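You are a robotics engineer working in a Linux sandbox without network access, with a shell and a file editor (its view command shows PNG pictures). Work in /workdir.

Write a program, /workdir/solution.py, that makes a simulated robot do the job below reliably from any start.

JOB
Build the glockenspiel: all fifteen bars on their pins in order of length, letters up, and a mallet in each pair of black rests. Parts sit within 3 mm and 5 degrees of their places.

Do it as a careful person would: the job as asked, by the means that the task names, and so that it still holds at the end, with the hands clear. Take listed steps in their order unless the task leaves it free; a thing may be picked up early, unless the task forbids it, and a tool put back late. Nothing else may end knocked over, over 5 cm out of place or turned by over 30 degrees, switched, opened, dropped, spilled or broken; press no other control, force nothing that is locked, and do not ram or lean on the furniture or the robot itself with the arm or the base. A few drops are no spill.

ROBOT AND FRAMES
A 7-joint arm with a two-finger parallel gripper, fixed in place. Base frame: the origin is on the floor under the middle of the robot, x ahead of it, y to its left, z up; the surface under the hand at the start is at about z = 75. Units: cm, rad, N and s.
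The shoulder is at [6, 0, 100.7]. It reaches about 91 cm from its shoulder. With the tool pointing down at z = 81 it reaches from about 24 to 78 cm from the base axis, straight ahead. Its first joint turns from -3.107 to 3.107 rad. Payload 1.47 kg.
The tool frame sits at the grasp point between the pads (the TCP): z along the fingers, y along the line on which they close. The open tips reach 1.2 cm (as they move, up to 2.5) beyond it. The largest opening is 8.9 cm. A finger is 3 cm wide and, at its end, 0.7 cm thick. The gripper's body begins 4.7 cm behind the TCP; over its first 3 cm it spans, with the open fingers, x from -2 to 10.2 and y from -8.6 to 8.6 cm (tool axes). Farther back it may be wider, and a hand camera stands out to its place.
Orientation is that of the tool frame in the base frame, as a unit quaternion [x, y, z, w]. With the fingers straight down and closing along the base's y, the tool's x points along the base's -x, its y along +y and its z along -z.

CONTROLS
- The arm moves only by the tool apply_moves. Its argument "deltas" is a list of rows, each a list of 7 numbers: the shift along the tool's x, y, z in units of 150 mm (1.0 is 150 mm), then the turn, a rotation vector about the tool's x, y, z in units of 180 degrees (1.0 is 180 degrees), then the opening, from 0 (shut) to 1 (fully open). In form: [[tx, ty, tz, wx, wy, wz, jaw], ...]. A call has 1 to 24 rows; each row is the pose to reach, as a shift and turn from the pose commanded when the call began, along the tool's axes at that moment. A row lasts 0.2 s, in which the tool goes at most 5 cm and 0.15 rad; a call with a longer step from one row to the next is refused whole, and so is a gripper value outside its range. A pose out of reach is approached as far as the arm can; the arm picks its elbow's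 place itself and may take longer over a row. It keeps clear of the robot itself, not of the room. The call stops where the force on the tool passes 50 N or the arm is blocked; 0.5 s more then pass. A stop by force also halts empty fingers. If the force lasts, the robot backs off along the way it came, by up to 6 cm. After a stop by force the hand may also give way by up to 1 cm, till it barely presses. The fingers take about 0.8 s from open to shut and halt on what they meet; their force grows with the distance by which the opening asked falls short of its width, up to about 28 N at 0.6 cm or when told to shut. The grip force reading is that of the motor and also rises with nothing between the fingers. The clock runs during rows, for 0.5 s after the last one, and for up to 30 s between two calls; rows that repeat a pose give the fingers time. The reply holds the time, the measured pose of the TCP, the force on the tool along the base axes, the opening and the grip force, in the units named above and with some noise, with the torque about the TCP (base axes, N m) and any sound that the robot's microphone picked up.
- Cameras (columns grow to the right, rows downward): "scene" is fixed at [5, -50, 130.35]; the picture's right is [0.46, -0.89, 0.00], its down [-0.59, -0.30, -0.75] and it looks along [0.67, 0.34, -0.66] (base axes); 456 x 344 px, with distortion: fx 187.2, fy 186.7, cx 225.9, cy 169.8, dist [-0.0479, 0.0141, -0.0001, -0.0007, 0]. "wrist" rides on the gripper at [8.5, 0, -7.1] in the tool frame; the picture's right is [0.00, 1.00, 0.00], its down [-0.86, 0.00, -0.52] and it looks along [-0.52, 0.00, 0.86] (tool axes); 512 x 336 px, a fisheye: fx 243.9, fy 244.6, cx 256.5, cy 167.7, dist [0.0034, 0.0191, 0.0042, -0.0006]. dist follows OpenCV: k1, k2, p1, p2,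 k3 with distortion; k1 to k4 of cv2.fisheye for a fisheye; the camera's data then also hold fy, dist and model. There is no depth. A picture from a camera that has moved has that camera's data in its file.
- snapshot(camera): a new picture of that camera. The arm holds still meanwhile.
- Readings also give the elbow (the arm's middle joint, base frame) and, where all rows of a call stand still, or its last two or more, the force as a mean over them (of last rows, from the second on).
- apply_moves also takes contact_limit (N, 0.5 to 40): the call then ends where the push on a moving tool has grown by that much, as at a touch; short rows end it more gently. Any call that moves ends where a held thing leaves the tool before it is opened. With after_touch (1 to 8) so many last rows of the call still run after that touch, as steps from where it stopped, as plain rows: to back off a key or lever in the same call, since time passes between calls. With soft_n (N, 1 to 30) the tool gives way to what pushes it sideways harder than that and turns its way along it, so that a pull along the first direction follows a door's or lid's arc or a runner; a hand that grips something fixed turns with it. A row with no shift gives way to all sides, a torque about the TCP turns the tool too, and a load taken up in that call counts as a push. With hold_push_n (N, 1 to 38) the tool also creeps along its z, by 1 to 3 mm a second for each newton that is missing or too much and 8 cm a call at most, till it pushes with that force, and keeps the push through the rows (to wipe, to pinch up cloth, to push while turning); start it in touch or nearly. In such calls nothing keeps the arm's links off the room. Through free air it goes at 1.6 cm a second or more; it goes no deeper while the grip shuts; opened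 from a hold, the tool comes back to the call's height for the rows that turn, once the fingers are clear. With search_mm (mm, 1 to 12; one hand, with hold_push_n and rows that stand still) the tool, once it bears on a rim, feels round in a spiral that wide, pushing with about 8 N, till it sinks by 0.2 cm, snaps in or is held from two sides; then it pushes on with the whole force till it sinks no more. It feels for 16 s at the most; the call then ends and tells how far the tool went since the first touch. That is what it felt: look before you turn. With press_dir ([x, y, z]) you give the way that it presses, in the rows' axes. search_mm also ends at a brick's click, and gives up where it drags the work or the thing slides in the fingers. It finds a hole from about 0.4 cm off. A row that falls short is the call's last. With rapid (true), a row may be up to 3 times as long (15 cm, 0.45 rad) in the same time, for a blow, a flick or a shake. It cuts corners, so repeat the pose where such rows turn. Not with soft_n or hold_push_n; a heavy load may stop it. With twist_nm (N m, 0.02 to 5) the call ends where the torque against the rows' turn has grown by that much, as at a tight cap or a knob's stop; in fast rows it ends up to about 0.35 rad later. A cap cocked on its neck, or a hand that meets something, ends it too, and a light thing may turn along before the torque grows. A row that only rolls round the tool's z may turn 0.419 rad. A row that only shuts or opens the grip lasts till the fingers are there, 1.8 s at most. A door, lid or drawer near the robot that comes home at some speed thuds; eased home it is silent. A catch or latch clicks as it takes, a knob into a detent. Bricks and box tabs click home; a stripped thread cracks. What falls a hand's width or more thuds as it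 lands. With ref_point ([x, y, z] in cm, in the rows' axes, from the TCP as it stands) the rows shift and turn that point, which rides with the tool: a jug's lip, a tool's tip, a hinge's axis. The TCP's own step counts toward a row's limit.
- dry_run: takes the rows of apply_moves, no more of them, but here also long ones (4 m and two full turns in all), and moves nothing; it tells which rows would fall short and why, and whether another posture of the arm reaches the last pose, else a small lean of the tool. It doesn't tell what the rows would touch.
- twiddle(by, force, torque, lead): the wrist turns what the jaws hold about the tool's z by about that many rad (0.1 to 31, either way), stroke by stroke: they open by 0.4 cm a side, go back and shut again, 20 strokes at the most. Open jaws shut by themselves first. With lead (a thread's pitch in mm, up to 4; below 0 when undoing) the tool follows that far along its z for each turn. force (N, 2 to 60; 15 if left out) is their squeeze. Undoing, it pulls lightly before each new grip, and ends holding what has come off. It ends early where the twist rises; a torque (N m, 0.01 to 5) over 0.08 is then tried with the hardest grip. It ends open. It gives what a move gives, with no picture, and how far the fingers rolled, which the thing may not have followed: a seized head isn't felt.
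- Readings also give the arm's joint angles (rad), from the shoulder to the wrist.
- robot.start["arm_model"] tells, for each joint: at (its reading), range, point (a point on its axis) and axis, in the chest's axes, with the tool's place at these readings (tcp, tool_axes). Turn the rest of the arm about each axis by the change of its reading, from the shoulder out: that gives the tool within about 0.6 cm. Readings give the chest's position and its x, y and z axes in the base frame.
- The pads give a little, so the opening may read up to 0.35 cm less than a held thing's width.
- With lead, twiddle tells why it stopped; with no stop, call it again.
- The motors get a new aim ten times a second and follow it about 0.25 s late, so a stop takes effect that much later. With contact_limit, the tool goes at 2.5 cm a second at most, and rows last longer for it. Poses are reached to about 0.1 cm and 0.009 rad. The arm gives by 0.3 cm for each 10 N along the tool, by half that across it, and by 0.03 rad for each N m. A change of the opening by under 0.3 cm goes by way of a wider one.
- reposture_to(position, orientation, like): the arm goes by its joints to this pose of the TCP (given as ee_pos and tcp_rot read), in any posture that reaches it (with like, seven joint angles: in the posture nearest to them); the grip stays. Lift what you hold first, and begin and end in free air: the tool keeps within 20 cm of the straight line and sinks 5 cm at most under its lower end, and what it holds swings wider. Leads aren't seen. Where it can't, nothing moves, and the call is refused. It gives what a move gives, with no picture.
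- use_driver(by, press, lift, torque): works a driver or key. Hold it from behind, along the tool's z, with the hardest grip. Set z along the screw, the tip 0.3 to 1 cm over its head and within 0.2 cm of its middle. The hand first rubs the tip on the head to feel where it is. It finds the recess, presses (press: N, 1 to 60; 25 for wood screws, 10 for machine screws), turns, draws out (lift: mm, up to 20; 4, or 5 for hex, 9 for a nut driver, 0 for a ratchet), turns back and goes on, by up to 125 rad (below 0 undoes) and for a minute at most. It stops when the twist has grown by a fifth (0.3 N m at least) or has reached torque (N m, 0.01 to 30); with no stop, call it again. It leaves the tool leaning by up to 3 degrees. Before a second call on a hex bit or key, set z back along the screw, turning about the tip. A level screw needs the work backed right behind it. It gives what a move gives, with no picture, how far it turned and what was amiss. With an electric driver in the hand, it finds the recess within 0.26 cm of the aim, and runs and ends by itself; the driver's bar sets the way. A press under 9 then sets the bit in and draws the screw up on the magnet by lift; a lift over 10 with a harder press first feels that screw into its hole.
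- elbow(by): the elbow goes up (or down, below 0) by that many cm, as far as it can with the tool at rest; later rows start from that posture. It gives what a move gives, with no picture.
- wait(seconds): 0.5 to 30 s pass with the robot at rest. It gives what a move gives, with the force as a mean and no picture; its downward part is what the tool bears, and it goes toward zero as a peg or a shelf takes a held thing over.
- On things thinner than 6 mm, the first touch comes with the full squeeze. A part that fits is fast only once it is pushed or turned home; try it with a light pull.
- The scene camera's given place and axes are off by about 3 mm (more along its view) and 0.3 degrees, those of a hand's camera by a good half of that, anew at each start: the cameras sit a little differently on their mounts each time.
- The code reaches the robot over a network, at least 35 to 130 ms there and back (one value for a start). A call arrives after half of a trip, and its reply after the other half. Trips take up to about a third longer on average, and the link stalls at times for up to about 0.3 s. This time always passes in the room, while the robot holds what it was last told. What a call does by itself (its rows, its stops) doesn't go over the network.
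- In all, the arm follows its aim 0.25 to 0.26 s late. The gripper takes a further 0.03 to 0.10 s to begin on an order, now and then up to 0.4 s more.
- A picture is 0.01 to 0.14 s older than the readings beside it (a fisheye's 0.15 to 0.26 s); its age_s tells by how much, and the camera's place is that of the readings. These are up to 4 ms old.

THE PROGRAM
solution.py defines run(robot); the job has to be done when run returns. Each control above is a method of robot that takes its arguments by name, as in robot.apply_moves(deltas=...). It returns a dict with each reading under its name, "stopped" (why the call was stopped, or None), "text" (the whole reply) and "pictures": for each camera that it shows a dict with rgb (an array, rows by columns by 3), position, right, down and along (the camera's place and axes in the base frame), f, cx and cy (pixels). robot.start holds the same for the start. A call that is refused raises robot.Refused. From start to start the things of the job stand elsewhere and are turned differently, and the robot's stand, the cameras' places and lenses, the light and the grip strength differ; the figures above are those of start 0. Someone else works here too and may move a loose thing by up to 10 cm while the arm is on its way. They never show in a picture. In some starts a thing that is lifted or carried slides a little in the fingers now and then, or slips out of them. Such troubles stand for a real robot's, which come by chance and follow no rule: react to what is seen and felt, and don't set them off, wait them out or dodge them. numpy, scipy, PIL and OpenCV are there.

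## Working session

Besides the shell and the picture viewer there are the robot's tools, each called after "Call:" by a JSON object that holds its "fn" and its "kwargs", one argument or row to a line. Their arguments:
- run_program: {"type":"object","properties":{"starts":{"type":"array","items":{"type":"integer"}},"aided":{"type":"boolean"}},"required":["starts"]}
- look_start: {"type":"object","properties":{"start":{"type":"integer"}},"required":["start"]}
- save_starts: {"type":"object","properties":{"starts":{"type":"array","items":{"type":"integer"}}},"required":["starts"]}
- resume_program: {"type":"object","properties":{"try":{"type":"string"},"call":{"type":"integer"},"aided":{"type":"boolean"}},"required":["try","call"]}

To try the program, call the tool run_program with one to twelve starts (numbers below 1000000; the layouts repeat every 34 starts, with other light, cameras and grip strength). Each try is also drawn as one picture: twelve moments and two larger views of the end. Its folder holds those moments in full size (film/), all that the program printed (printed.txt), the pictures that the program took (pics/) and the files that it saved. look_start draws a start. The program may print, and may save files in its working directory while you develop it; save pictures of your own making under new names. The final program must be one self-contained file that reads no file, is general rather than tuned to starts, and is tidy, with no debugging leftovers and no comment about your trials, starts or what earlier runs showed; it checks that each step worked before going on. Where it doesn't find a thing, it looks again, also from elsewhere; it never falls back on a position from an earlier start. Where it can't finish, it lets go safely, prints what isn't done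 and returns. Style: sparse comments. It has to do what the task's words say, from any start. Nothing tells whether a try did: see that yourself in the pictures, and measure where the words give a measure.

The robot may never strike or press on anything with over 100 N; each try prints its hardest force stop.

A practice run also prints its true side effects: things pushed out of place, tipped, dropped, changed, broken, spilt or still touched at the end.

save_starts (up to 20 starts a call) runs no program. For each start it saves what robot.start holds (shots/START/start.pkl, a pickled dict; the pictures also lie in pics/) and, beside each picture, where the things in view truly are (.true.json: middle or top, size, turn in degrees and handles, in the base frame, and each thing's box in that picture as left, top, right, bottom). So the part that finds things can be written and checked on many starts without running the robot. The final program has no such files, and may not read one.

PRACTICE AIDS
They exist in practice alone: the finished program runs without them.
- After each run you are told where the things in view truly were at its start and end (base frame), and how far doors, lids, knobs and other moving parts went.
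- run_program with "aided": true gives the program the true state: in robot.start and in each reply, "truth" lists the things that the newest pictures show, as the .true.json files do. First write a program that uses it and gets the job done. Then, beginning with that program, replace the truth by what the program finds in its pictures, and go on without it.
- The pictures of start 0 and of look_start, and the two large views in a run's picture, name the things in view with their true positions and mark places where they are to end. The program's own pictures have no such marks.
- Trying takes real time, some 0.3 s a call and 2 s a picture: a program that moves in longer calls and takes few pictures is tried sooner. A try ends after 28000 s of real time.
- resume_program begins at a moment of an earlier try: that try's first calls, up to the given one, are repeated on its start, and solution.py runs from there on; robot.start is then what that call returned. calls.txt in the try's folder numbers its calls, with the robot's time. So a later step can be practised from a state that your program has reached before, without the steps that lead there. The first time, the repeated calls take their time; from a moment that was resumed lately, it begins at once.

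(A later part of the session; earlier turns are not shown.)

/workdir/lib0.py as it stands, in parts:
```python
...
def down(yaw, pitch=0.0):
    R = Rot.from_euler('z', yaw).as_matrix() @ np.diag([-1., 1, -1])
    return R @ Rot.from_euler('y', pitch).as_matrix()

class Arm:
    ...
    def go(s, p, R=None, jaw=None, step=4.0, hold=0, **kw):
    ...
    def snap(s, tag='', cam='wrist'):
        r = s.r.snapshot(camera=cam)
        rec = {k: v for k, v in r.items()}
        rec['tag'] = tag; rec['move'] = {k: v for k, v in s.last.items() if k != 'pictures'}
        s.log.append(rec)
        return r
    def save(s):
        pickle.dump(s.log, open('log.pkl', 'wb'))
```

View /workdir/runs/005_start0/film.png

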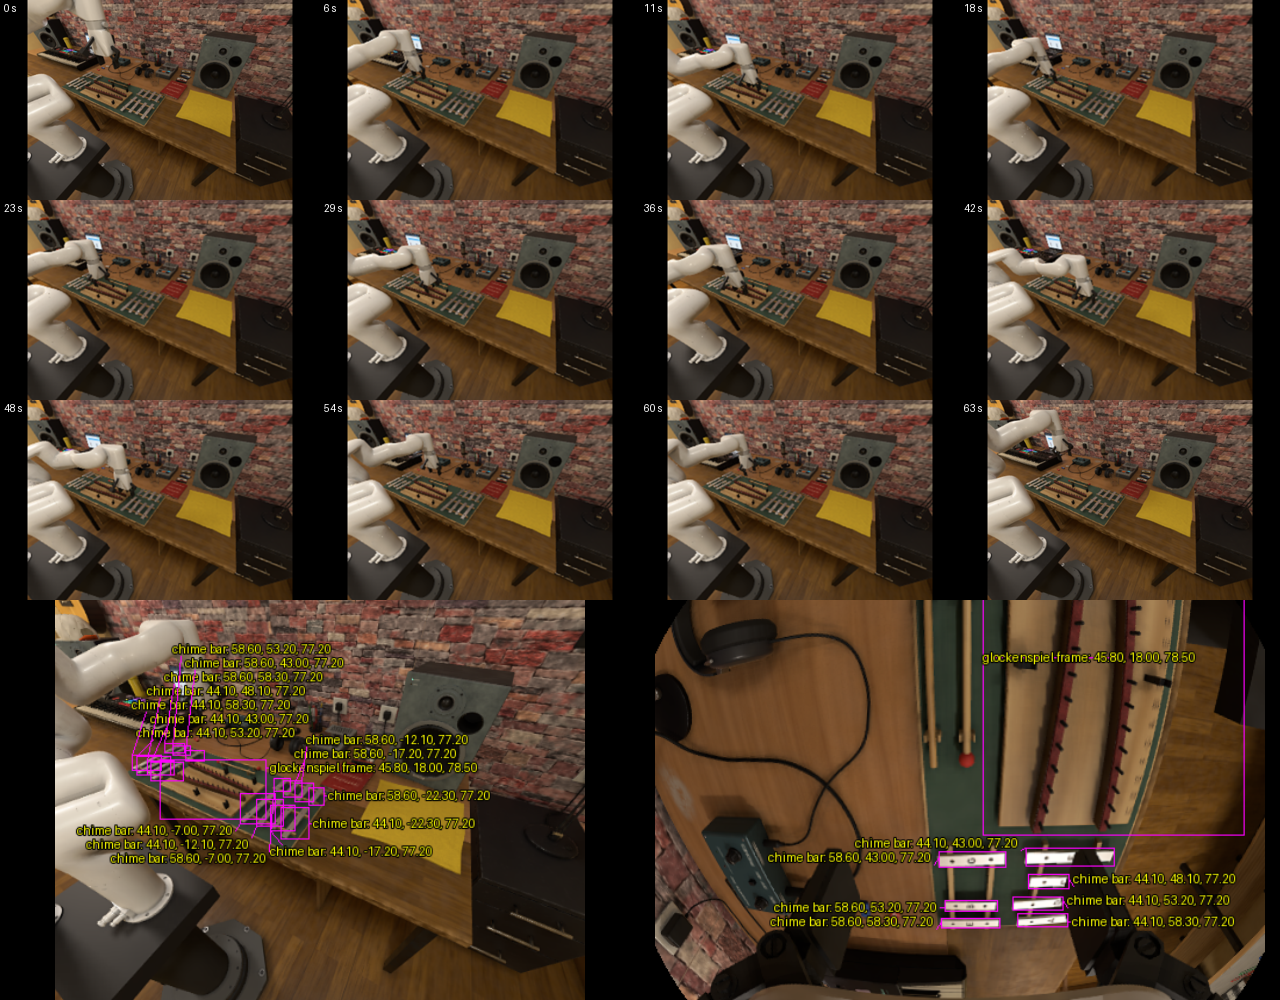

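View /workdir/v/e2.png

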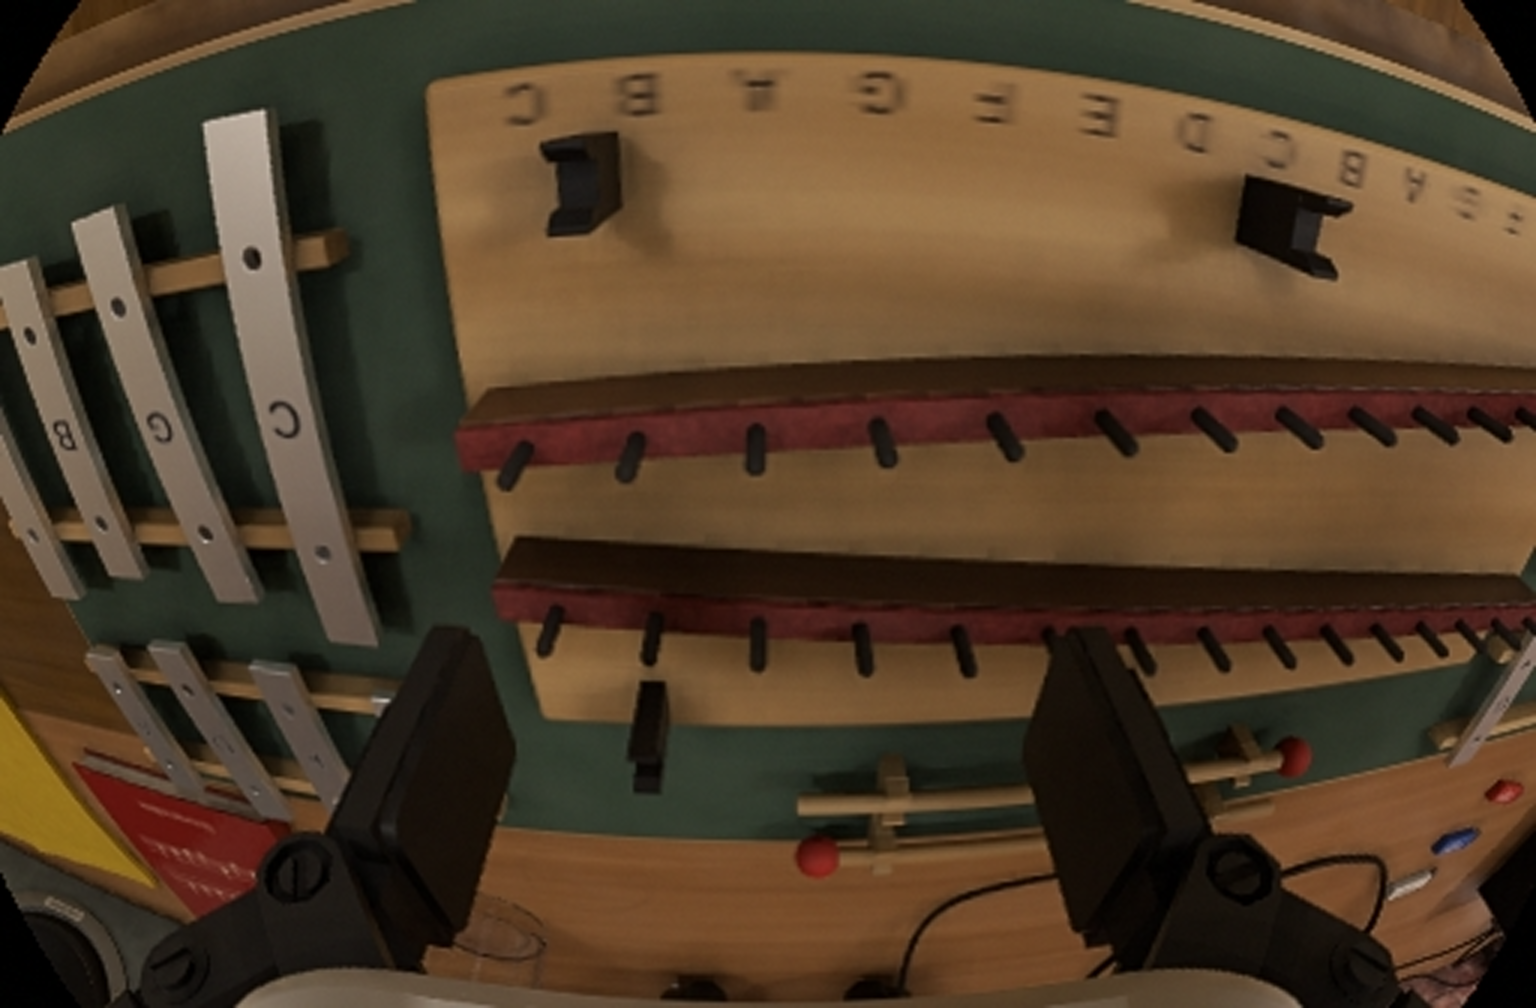

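View /workdir/v/e7.png

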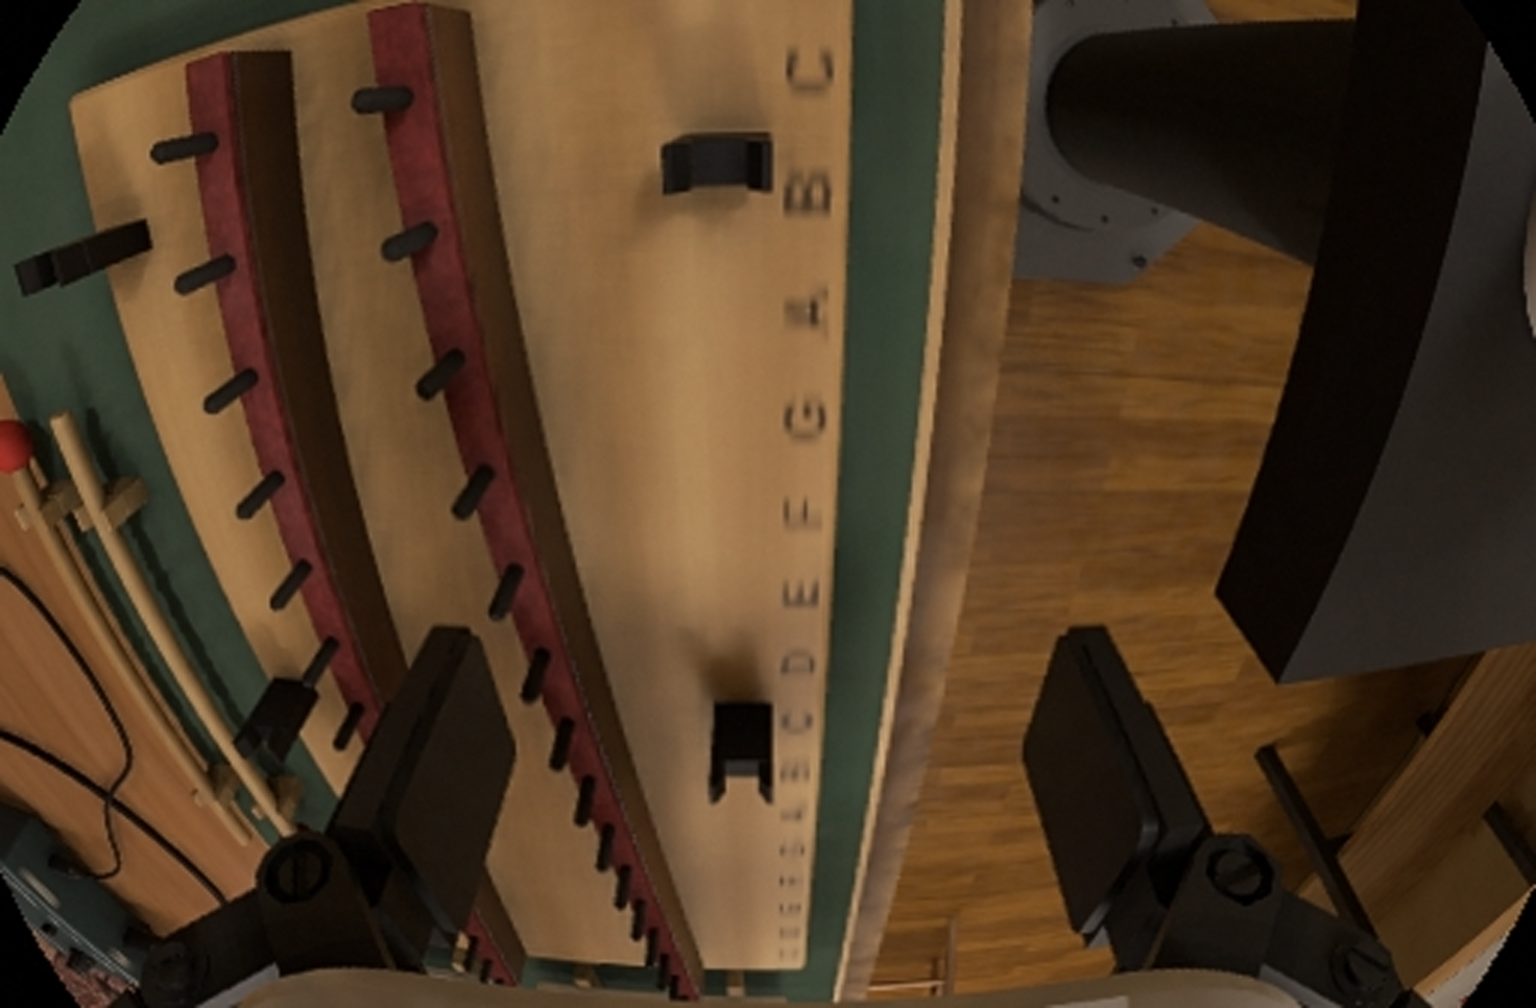

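View /workdir/v/e10.png

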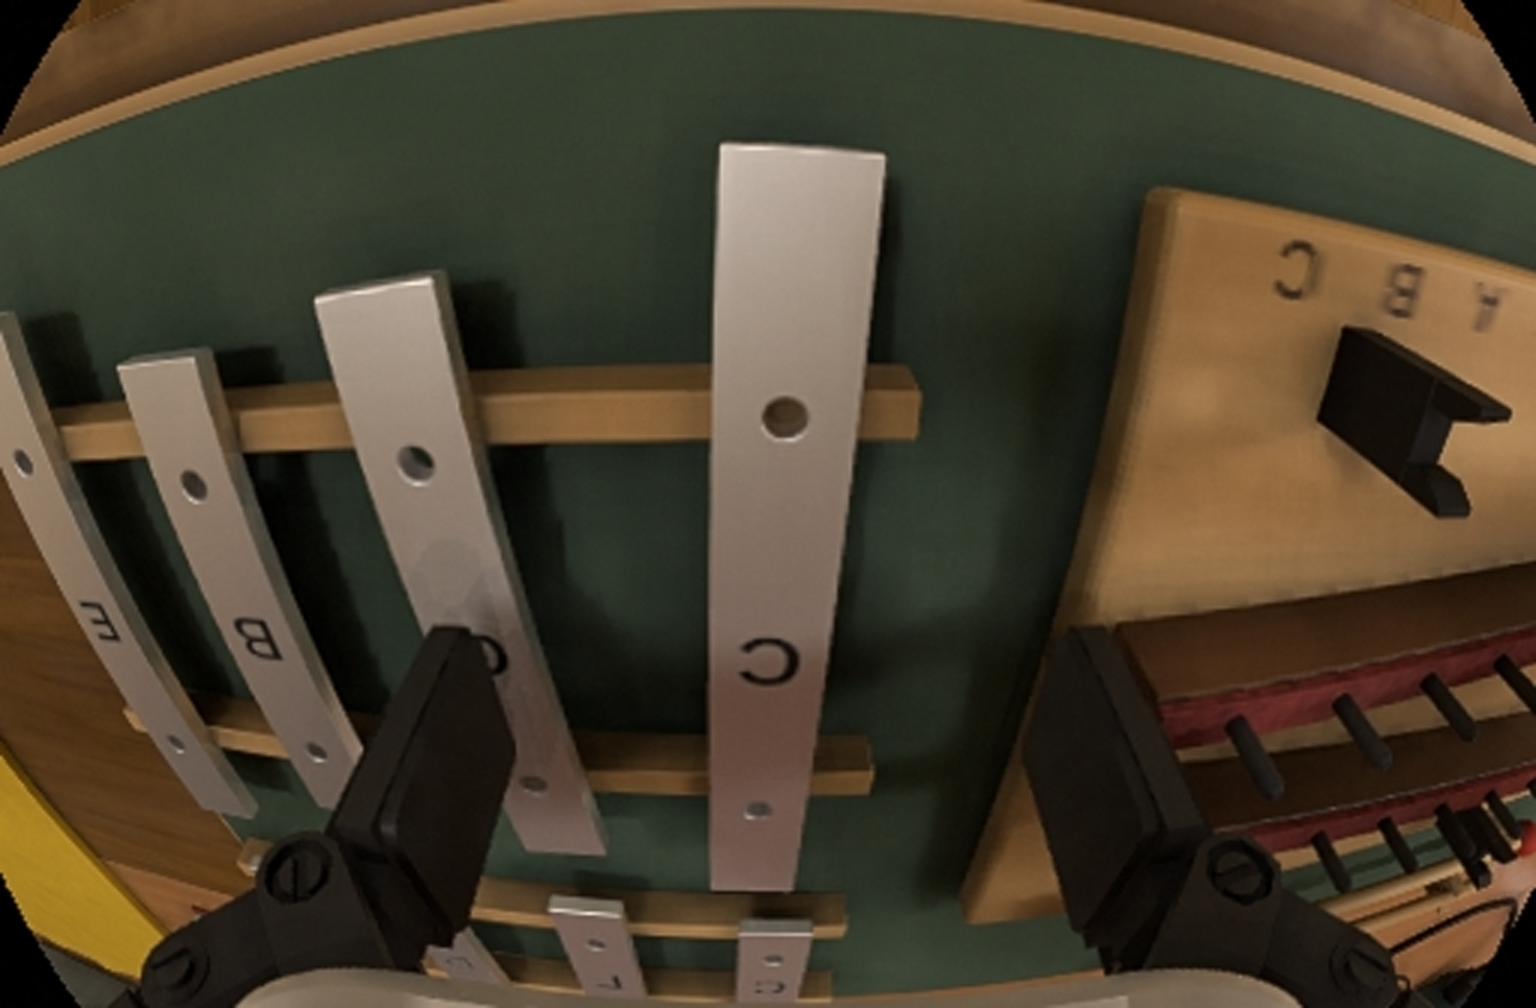

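View /workdir/v/e13.png

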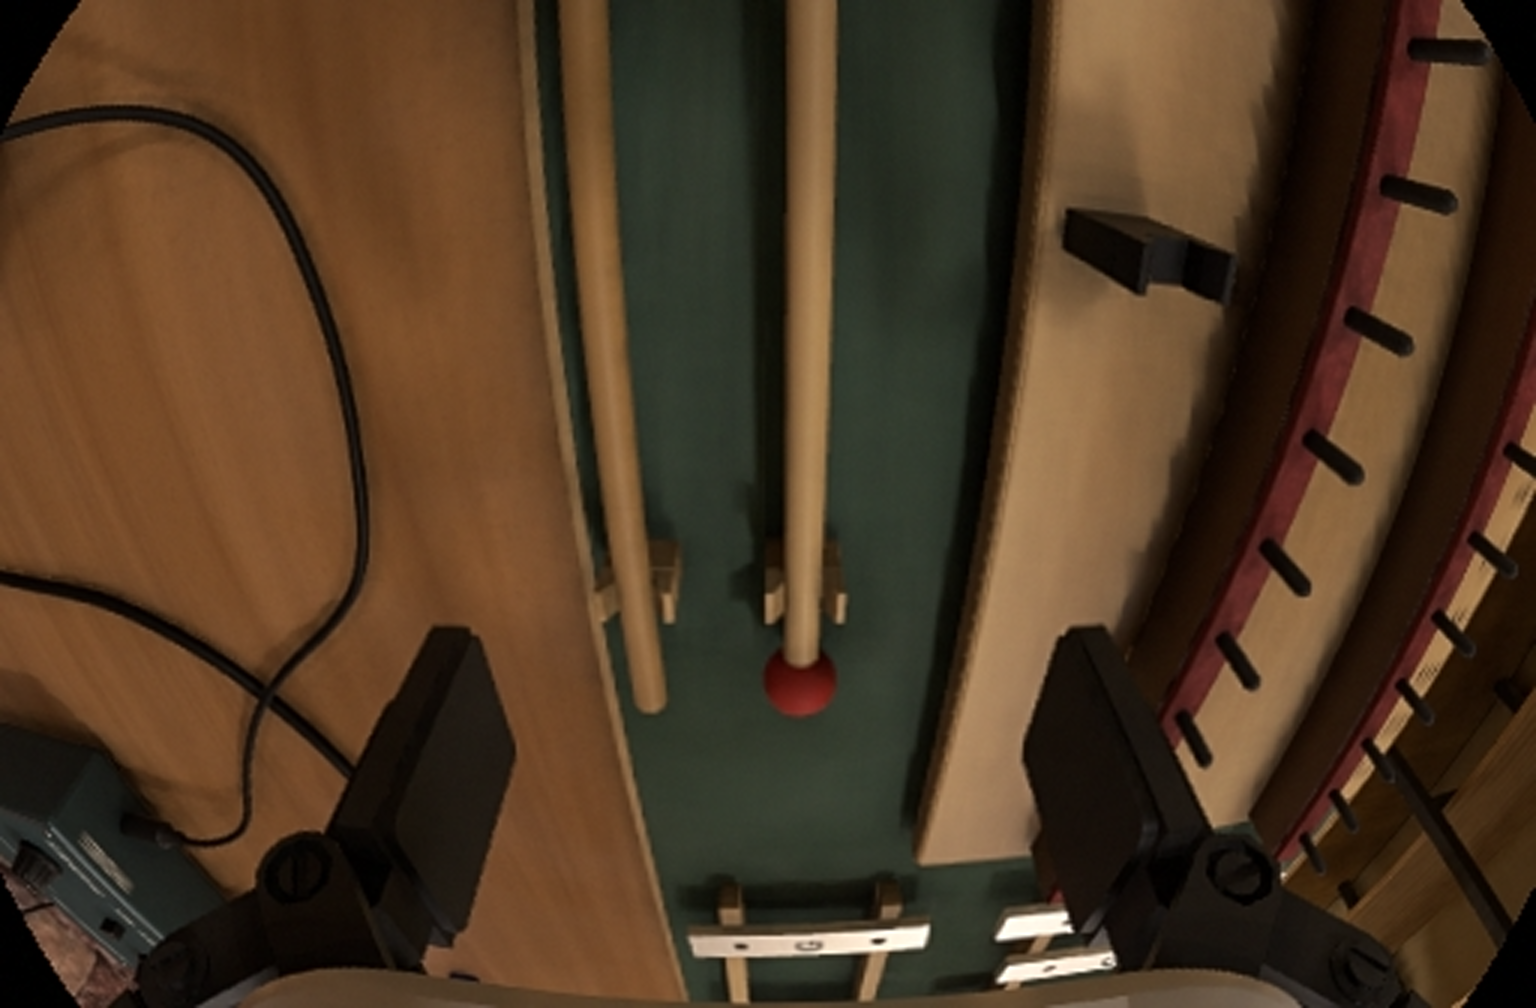

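```bash
cd /workdir; cat > cam0.py <<'EOF'
import numpy as np, cv2, pickle
from scipy.spatial.transform import Rotation as Rot
class Cam:
    def __init__(s, pic, corr=None):
        s.pic=pic; s.rgb=pic['rgb']; s.p=np.array(pic['position'],float)
        R=np.array([pic['right'],pic['down'],pic['along']],float).T
        u,_,vt=np.linalg.svd(R); s.R=u@vt
        if corr is not None:
            s.p=s.p+s.R@corr[:3]; s.R=s.R@Rot.from_rotvec(corr[3:6]).as_matrix()
        s.f=np.array([pic['f'],pic['fy']]); s.c=np.array([pic['cx'],pic['cy']]); s.k=np.array(pic['dist'])
        if corr is not None and len(corr)>6:
            s.f=s.f*(1+corr[6]); s.c=s.c+corr[7:9]
    def proj(s,P):
        q=(np.asarray(P,float)-s.p)@s.R
        r=np.hypot(q[...,0],q[...,1])+1e-12; t=np.arctan2(r,q[...,2]); t2=t*t; k=s.k
        d=t*(1+t2*(k[0]+t2*(k[1]+t2*(k[2]+t2*k[3]))))
        return q[...,:2]*(d/r)[...,None]*s.f+s.c
    def ray(s,uv):
        m=(np.asarray(uv,float)-s.c)/s.f; d=np.linalg.norm(m,axis=-1)+1e-12; t=d.copy(); k=s.k
        for _ in range(12):
            t2=t*t; t=d/(1+t2*(k[0]+t2*(k[1]+t2*(k[2]+t2*k[3]))))
        q=np.concatenate([m*(np.sin(t)/d)[...,None],np.cos(t)[...,None]],-1)
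        return q@s.R.T
    def hit(s,uv,z):
        r=s.ray(uv); return s.p+r*((z-s.p[2])/r[...,2])[...,None]
    def ortho(s,x0,x1,y0,y1,z,res):
        X,Y=np.meshgrid(np.arange(x0,x1,res),np.arange(y0,y1,res),indexing='ij')
        uv=s.proj(np.stack([X,Y,np.full_like(X,z)],-1)).astype(np.float32)
        return cv2.remap(s.rgb,uv[...,0],uv[...,1],cv2.INTER_CUBIC)
def tri(obs):
    A=np.zeros((3,3));b=np.zeros(3)
    for c,uv in obs:
        r=c.ray(uv);M=np.eye(3)-np.outer(r,r);A+=M;b+=M@c.p
    P=np.linalg.solve(A,b)
    return P,[np.round(c.proj(P)-uv,1).tolist() for c,uv in obs]
EOF
python3 -c "
from cam0 import *
L=pickle.load(open('runs/005_start0/log.pkl','rb'))
C=[Cam(r['pictures']['wrist']) for r in L]
u=lambda x,y:np.array([(x+.5)/3-.5,(y+.5)/3-.5])
for n,o in {
'board corner near':[(2,(428,85)),(10,(1150,190))],
'board corner far':[(2,(543,718)),(7,(70,98)),(10,(966,921))],
'pin n14 tip':[(2,(506,482)),(7,(361,100)),(10,(1270,787))],
'pin n14 base':[(2,(525,450)),(7,(402,97)),(10,(1238,727))],
'pin n13 tip':[(2,(626,472)),(7,(392,250)),(10,(1380,757))],
'pin n12 tip':[(2,(756,465)),(7,(426,389)),(10,(1466,730))],
'pin f14 tip':[(2,(545,649)),(7,(160,154))],
'pin f14 base':[(2,(557,612)),(7,(209,142))],
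'pin f13 tip':[(2,(650,657)),(7,(183,285))],
'rail n corner':[(2,(457,433)),(7,(428,3)),(10,(1155,705))],
'rest top':[(2,(542,146)),(7,(771,142)),(10,(1495,421))],
'hole':[(2,(252,257)),(10,(785,417))],
'hole2':[(2,(322,553)),(10,(758,809))],
'barcorner':[(2,(203,122)),(10,(721,144))],
'ball':[(2,(1292,757)),(13,(800,682))],
}.items():
    P,r=tri([(C[i],u(*p)) for i,p in o]); print(n,P.round(2),r)
for r in L[:4]:
    p=r['pictures']['wrist']; print(p['position'],p['right'],p['down'],p['along'],r['move']['ee_pos'],r['move']['tcp_rot'],p['age_s'])
o=[C[i].ortho(32,70,-8,42,z,0.05) for i,z in [(1,79.5),(0,77)]]
cv2.imwrite('v/o.png',np.vstack(o)[:,:,::-1])
"
```

```text
board corner near [36.41 -1.67 76.9 ] [[0.0, -0.0], [-0.0, 0.0]]
board corner far [55.19 -1.48 77.37] [[0.6, -0.1], [0.8, -0.6], [-0.3, 1.0]]
pin n14 tip [44.2   0.78 81.18] [[0.4, 0.3], [1.0, -0.4], [-0.2, 0.7]]
pin n14 base [44.15  0.8  79.88] [[0.3, 0.2], [0.6, -0.3], [-0.1, 0.4]]
pin n13 tip [44.01  3.25 81.18] [[0.5, 0.5], [0.9, -0.7], [-0.0, 0.5]]
pin n12 tip [43.89  5.71 81.13] [[0.6, 0.4], [0.6, -0.8], [0.1, 0.4]]
pin f14 tip [48.45  0.85 81.35] [[-0.1, 0.7], [0.8, -0.1]]
pin f14 base [48.44  0.82 79.99] [[-0.0, 0.3], [0.4, -0.1]]
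pin f13 tip [48.61  3.26 81.32] [[-0.1, 0.7], [0.8, -0.2]]
rail n corner [43.8  -0.85 79.49] [[0.7, -1.3], [-1.2, -0.8], [0.1, 0.5]]
rest top [37.98  2.1  80.81] [[-0.9, 0.3], [-0.2, 1.0], [-0.2, -0.6]]
hole [39.71 -6.83 77.69] [[-0.0, 0.1], [0.0, -0.1]]
hole2 [48.46 -7.29 77.69] [[0.1, -0.2], [-0.1, 0.3]]
barcorner [36.13 -7.61 77.72] [[0.0, -0.1], [-0.0, 0.1]]
ball [59.43 28.14 77.53] [[-0.0, -0.0], [0.0, 0.1]]
[ 36.51  17.8  112.09] [2.e-04 1.e+00 9.e-04] [ 8.555e-01 -6.000e-04  5.178e-01] [ 5.178e-01  7.000e-04 -8.555e-01] [44.98, 17.84, 105.03] [0.0, 1.0, 0.0, 0.0] 0.214
[37.32 17.93 99.05] [-1.e-04  1.e+00  4.e-04] [ 8.556e-01 -1.000e-04  5.177e-01] [ 5.177e-01  5.000e-04 -8.556e-01] [45.78, 17.96, 91.97] [0.0, 1.0, 0.0, 0.0] 0.195
[37.45  5.94 93.14] [-1.e-04  1.e+00  5.e-04] [ 8.557e-01 -1.000e-04  5.175e-01] [ 5.175e-01  5.000e-04 -8.557e-01] [45.91, 5.99, 86.03] [0.0, 1.0, 0.0, 0.0] 0.221
[37.35 17.9  93.09] [-3.e-04  1.e+00  4.e-04] [8.554e-01 1.000e-04 5.178e-01] [ 5.178e-01  4.000e-04 -8.554e-01] [45.83, 17.97, 86.01] [0.0, 1.0, 0.0, 0.0] 0.223
```

View /workdir/v/o.png

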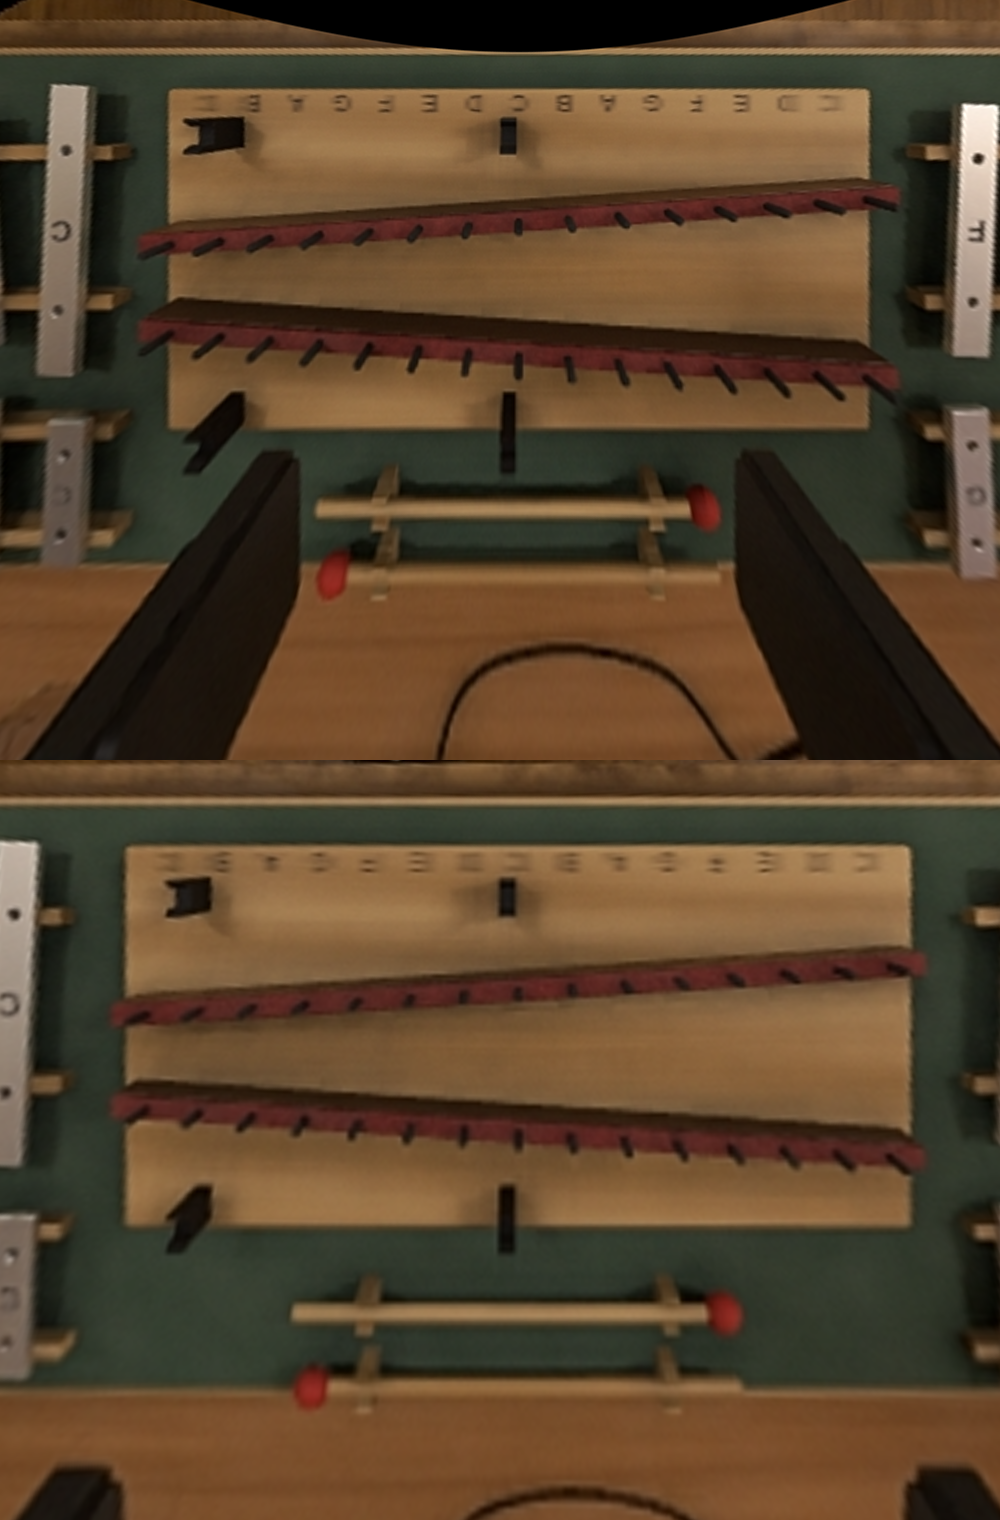

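```bash
cd /workdir; python3 -c "
import pickle,cv2,numpy as np,json
for s in range(34):
    d=pickle.load(open(f'shots/{s}/start.pkl','rb'))
    T={}
    for c in ['wrist','scene']:
        for t in json.load(open(f'shots/{s}/pics/000_{c}.true.json'))['things']:
            T[(t['name'],tuple(t['centre']))]=t
    m=d['arm_model']; S=np.array(m['point'][0])+d['chest position']
    r=sorted([round(float(np.hypot(*(np.array(t['centre'])-S)[:2])),1) for t in T.values() if t['name']=='chime bar'])
    print(s,S.round(1),r[0],r[-7:],d['joint angles'],d['elbow'])
"
```

```text
0 [  6.   -0.  100.7] 38.7 [57.5, 61.4, 65.4, 67.9, 69.6, 74.8, 78.5] [-1.742, -1.124, 0.806, 2.098, 0.757, 1.899, 2.119] [13.96, 23.71, 116.64]
1 [  6.    0.  100.7] 49.3 [63.0, 66.0, 66.8, 68.4, 69.3, 71.1, 74.0] [0.634, -0.007, 0.01, 1.759, 0.0, 1.388, -2.498] [10.0, 3.28, 130.09]
2 [  6.    0.  100.7] 28.2 [64.5, 69.1, 72.0, 73.8, 78.5, 80.4, 84.8] [1.829, -0.482, -1.428, 1.881, -0.487, 1.361, -2.611] [14.5, -11.02, 126.83]
3 [  6.    0.  100.7] 28.2 [64.4, 69.1, 72.0, 73.8, 78.5, 80.4, 84.8] [0.894, -0.293, 0.01, 2.178, 0.003, 1.255, -2.238] [3.95, -2.49, 130.35]
4 [  6.    0.  100.7] 29.0 [51.4, 55.7, 60.2, 60.5, 64.7, 68.2, 72.2] [0.908, 0.058, 0.002, 1.641, 0.0, 1.443, -2.232] [9.96, 5.32, 129.63]
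5 [  6.   -0.  100.7] 28.2 [55.6, 60.1, 64.2, 64.6, 69.3, 72.1, 76.3] [-1.862, -0.911, 1.269, 1.805, 0.86, 1.656, 2.478] [17.3, 19.84, 119.68]
6 [  6.    0.  100.7] 28.2 [60.0, 64.5, 68.0, 69.2, 73.9, 76.2, 80.5] [1.698, -0.525, -1.087, 2.098, -0.475, 1.335, -2.349] [12.33, -12.02, 127.68]
7 [  6.    0.  100.7] 28.2 [60.0, 64.5, 68.0, 69.1, 73.8, 76.2, 80.5] [1.063, -0.304, 0.003, 1.957, 0.002, 1.489, -2.075] [4.58, -3.22, 130.16]
8 [  6.   -0.  100.7] 38.7 [57.5, 61.4, 65.4, 67.9, 69.7, 74.8, 78.5] [1.11, -0.339, 0.038, 2.091, 0.012, 1.389, -1.998] [3.8, -4.31, 130.14]
9 [  6.    0.  100.7] 28.9 [51.4, 55.7, 60.2, 60.5, 64.7, 68.1, 72.2] [1.482, -0.731, -0.815, 1.995, -0.51, 1.681, -2.389] [8.23, -17.15, 124.69]
10 [  6.    0.  100.7] 28.2 [60.0, 64.5, 68.0, 69.2, 73.9, 76.2, 80.5] [1.119, -0.131, 0.009, 1.819, 0.002, 1.452, -2.014] [6.76, 1.37, 130.55]
11 [  6.   -0.  100.7] 28.2 [60.0, 64.5, 68.0, 69.2, 73.9, 76.2, 80.5] [1.581, -0.531, -1.035, 2.162, -0.468, 1.3, -2.395] [10.84, -12.55, 127.17]
12 [  6.    0.  100.7] 33.8 [54.3, 58.4, 62.7, 64.2, 67.0, 71.4, 75.3] [0.62, 0.024, 0.056, 1.836, -0.002, 1.281, -2.466] [10.63, 3.47, 129.85]
13 [  6.    0.  100.7] 28.2 [55.6, 60.1, 64.2, 64.6, 69.2, 72.1, 76.3] [1.393, -0.335, -0.003, 2.065, -0.002, 1.412, -1.752] [5.17, -4.5, 130.12]
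14 [  6.    0.  100.7] 28.2 [55.6, 60.1, 64.2, 64.6, 69.3, 72.1, 76.3] [1.307, -0.867, -0.805, 2.231, -0.581, 1.593, -2.44] [4.47, -20.5, 122.45]
15 [  6.   -0.  100.7] 28.2 [60.0, 64.6, 68.0, 69.2, 73.9, 76.2, 80.5] [0.744, -0.258, 0.005, 1.936, 0.002, 1.464, -2.393] [4.45, -1.7, 130.5]
16 [  6.   -0.  100.7] 33.2 [62.5, 66.9, 71.2, 71.3, 75.9, 79.1, 83.3] [1.157, -0.379, -0.532, 1.977, -0.188, 1.496, -2.47] [5.77, -7.02, 129.53]
17 [  6.    0.  100.7] 28.2 [64.4, 69.1, 71.9, 73.7, 78.5, 80.4, 84.8] [0.661, 0.024, 0.037, 1.784, -0.002, 1.333, -2.442] [10.52, 3.65, 130.0]
18 [  6.    0.  100.7] 28.1 [59.9, 64.4, 67.9, 69.1, 73.8, 76.1, 80.4] [0.74, -0.286, -0.04, 1.962, -0.012, 1.466, -2.438] [3.88, -2.33, 130.36]
19 [  6.   -0.  100.7] 33.2 [62.5, 66.9, 71.3, 71.4, 75.9, 79.1, 83.3] [1.281, -0.536, -0.66, 2.169, -0.321, 1.419, -2.398] [5.45, -11.99, 128.04]
20 [  6.   -0.  100.7] 28.2 [55.6, 60.1, 64.2, 64.6, 69.3, 72.1, 76.3] [1.599, -0.394, -0.986, 1.958, -0.33, 1.417, -2.44] [10.81, -8.24, 129.2]
21 [  6.    0.  100.7] 28.2 [60.0, 64.5, 68.0, 69.1, 73.8, 76.2, 80.5] [1.548, -0.354, -0.953, 1.934, -0.29, 1.424, -2.471] [10.16, -7.31, 129.43]
22 [  6.   -0.  100.7] 33.2 [62.5, 66.9, 71.3, 71.4, 75.9, 79.1, 83.3] [1.243, -0.209, 0.033, 1.852, 0.007, 1.499, -1.868] [5.39, -0.93, 130.45]
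23 [  6.    0.  100.7] 28.2 [55.6, 60.1, 64.2, 64.6, 69.3, 72.1, 76.3] [1.3, -1.019, -0.696, 2.129, -0.604, 1.852, -2.442] [3.19, -23.03, 119.63]
24 [  6.   -0.  100.7] 28.2 [60.0, 64.5, 68.0, 69.2, 73.9, 76.2, 80.5] [1.292, -0.038, 0.005, 1.95, 0.0, 1.232, -1.845] [7.25, 3.91, 129.92]
25 [  6.   -0.  100.7] 28.2 [60.0, 64.6, 68.0, 69.2, 73.9, 76.2, 80.5] [1.62, 0.168, 0.033, 1.452, -0.005, 1.522, -1.491] [4.98, 9.9, 129.0]
26 [  6.    0.  100.7] 28.2 [60.0, 64.5, 68.0, 69.2, 73.8, 76.2, 80.5] [1.443, -0.374, 0.009, 2.04, 0.003, 1.475, -1.689] [4.97, -5.95, 129.84]
27 [  6.   -0.  100.7] 28.2 [60.0, 64.5, 68.0, 69.2, 73.9, 76.2, 80.5] [0.998, -0.016, 0.002, 1.684, 0.0, 1.473, -2.142] [8.58, 3.86, 129.87]
28 [  6.    0.  100.7] 28.2 [60.0, 64.5, 68.0, 69.1, 73.8, 76.2, 80.5] [1.656, -0.51, -1.349, 1.847, -0.504, 1.438, -2.73] [12.07, -12.46, 126.99]
29 [  6.    0.  100.7] 28.2 [60.0, 64.5, 68.0, 69.2, 73.9, 76.2, 80.5] [0.749, -0.216, -0.052, 1.946, -0.012, 1.412, -2.442] [5.27, -1.17, 130.61]
30 [  6.    0.  100.7] 28.2 [60.0, 64.5, 68.0, 69.2, 73.9, 76.2, 80.5] [1.445, -1.019, -0.836, 2.18, -0.695, 1.738, -2.361] [6.97, -23.6, 119.3]
31 [  6.   -0.  100.7] 28.2 [60.0, 64.6, 68.0, 69.2, 73.9, 76.2, 80.5] [1.667, -0.047, 0.01, 1.695, 0.0, 1.492, -1.464] [5.67, 3.82, 130.15]
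32 [  6.    0.  100.7] 28.2 [60.0, 64.5, 68.0, 69.2, 73.8, 76.2, 80.5] [1.129, -0.6, -0.625, 2.218, -0.342, 1.438, -2.501] [2.99, -12.97, 127.23]
33 [  6.   -0.  100.7] 28.2 [60.0, 64.6, 68.0, 69.2, 73.9, 76.2, 80.5] [1.278, -0.442, 0.0, 2.058, 0.0, 1.525, -1.864] [3.66, -7.38, 129.56]
```

```bash
cd /workdir; python3 -c "
from cam0 import *
import json
o=[]
for s in [4,5,9,11,14,17,6,7,15,16]:
    d=pickle.load(open(f'shots/{s}/start.pkl','rb'))
    t=[t for t in json.load(open(f'shots/{s}/pics/000_scene.true.json'))['things'] if t['size'][1]==16.0][0]
    fx,fy=t['centre'][0]+1.7,t['centre'][1]+25
    im=Cam(d['pictures']['wrist']).ortho(fx+5,fx+40,fy-45,fy+30,75.5,0.1)
    im=np.clip(im*(90/im.mean()),0,255).astype(np.uint8)
    cv2.putText(im,str(s),(10,30),0,1,(0,255,255),2)
    for k in range(0,750,100): cv2.line(im,(k+50,0),(k+50,8),(255,255,255))
    for k in range(0,350,100): cv2.line(im,(0,k+50),(8,k+50),(255,255,255))
    o.append(im)
cv2.imwrite('v/o.png',np.vstack([np.hstack(o[i:i+2]) for i in range(0,10,2)])[:,:,::-1])
"
```

```text
(no output)
```

View /workdir/v/o.png

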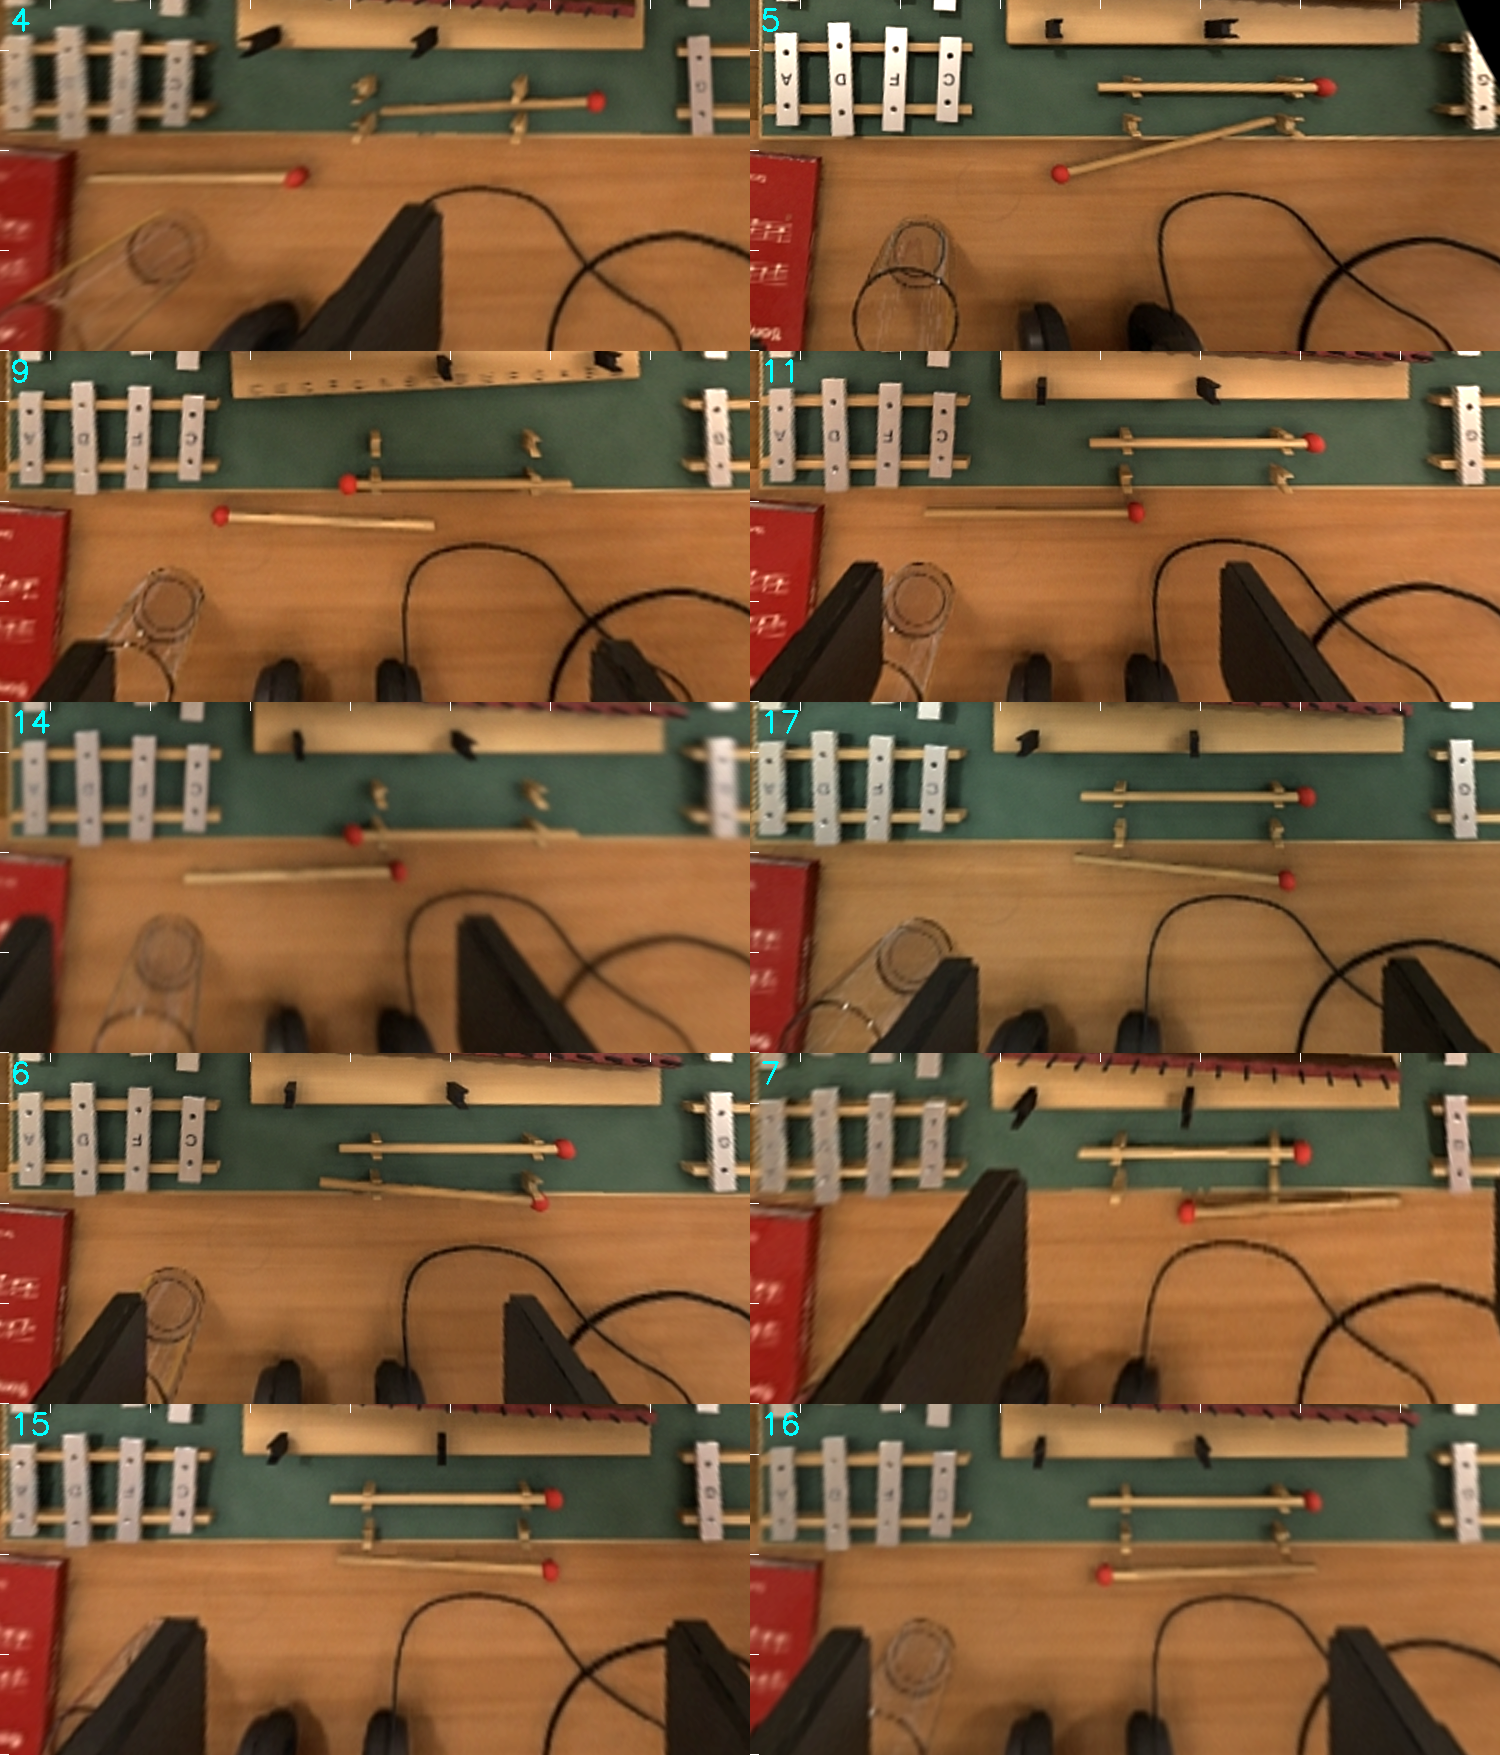

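```bash
cd /workdir; cat lib0.py > solution.py; cat >> solution.py <<'EOF'

def run(robot):
    a = Arm(robot)
    PI=np.pi
    def rep(tag):
        r=a.last; print(tag, r['t'], r['ee_pos'], np.round(Rot.from_matrix(a.R@down(PI).T).as_rotvec(),3), r['stopped'], r['force'], r['opening'], r['finger_force'], r['joint angles'])
    a.last = robot.reposture_to(position=[45,10,103], orientation=list(Rot.from_matrix(down(PI)).as_quat()), like=[0.25,0,0,1.9,0,1.4,0.25])
    rep('repost')
    a.go([50,18,98], down(PI)); a.snap('a')
    a.go([50,18,90], down(PI)); a.snap('a')
    a.go([46.3,18,85], down(PI)); rep('go'); a.snap('a')
    for i in range(4):
        a.last=robot.wait(seconds=0.5); rep('wait')
    for i in range(4):
        a.last=robot.apply_moves(deltas=[[0,0,0,0,0,0,1]]); rep('zero')
    for i in range(8):
        a.last=robot.apply_moves(deltas=[[0,0.03/15,0,0,0,0,1]]); rep('y-0.03')
    for i in range(8):
        a.last=robot.apply_moves(deltas=[[0,0,0.2/15,0,0,0,1]]); rep('z-0.2')
    for i in range(5):
        a.go([46.3,18,84], down(PI)); rep('closed loop')
    for p,yaw in [([46.3,6,85],PI),([46.3,30,85],PI),([46.3,14,85],PI/2),([46.3,20,85],1.5*PI),([52,10,84],1.5*PI),([38.6,10,84],1.5*PI),([38.6,10,84],0.5*PI),([54,10,84],0.5*PI)]:
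        a.go(p,down(yaw),hold=1); rep(str((p,yaw))); a.snap('b')
    a.go([59.5,1.5,86], down(PI))
    for o in [0,0.1,0.2,0.3,0.45]:
        a.go([59.5,1.5,79.3], down(PI), jaw=o, hold=4); rep('pre')
        a.snap('jaw%g'%o)
        a.go([59.5,1.5,77.0], down(PI), step=0.1, contact_limit=2.5); rep('touch%g'%o)
        a.last=robot.wait(seconds=0.5); rep('wait')
    print(a.last['text'])
    a.go([59.5,1.5,85], down(PI), jaw=0.42)
    a.snap('scene', 'scene')
    a.go([44.1,-7,85], down(PI-0.052),hold=1); a.snap('bar')
    a.go([44.1,-7,79.2], down(PI-0.052),hold=1); rep('down'); a.snap('bar')
    a.go(a.p, jaw=0); rep('grip'); print(a.last['text']);  a.snap('held')
    a.go([44.1,-7,85]); rep('lift'); a.snap('held')
    a.go([46.3,35.15,85], down(PI)); rep('over'); a.snap('held')
    a.go([46.3,35.15,84], down(PI)); rep('over'); a.snap('held')
    a.go([46.3,35.15,82], down(PI),step=0.1, contact_limit=3); rep('ins'); print(a.last['text']); a.snap('held')
    a.go([46.3,35.15,81], down(PI),step=0.1, contact_limit=3); rep('ins'); print(a.last['text']); a.snap('held')
    a.go(a.p, jaw=0.32); rep('open'); print(a.last['text']); a.snap('rel')
    a.go(a.p+[0,0,4]); a.snap('rel')
    print(a.last['truth'])
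    a.save()
EOF
```

```text
(no output)
```

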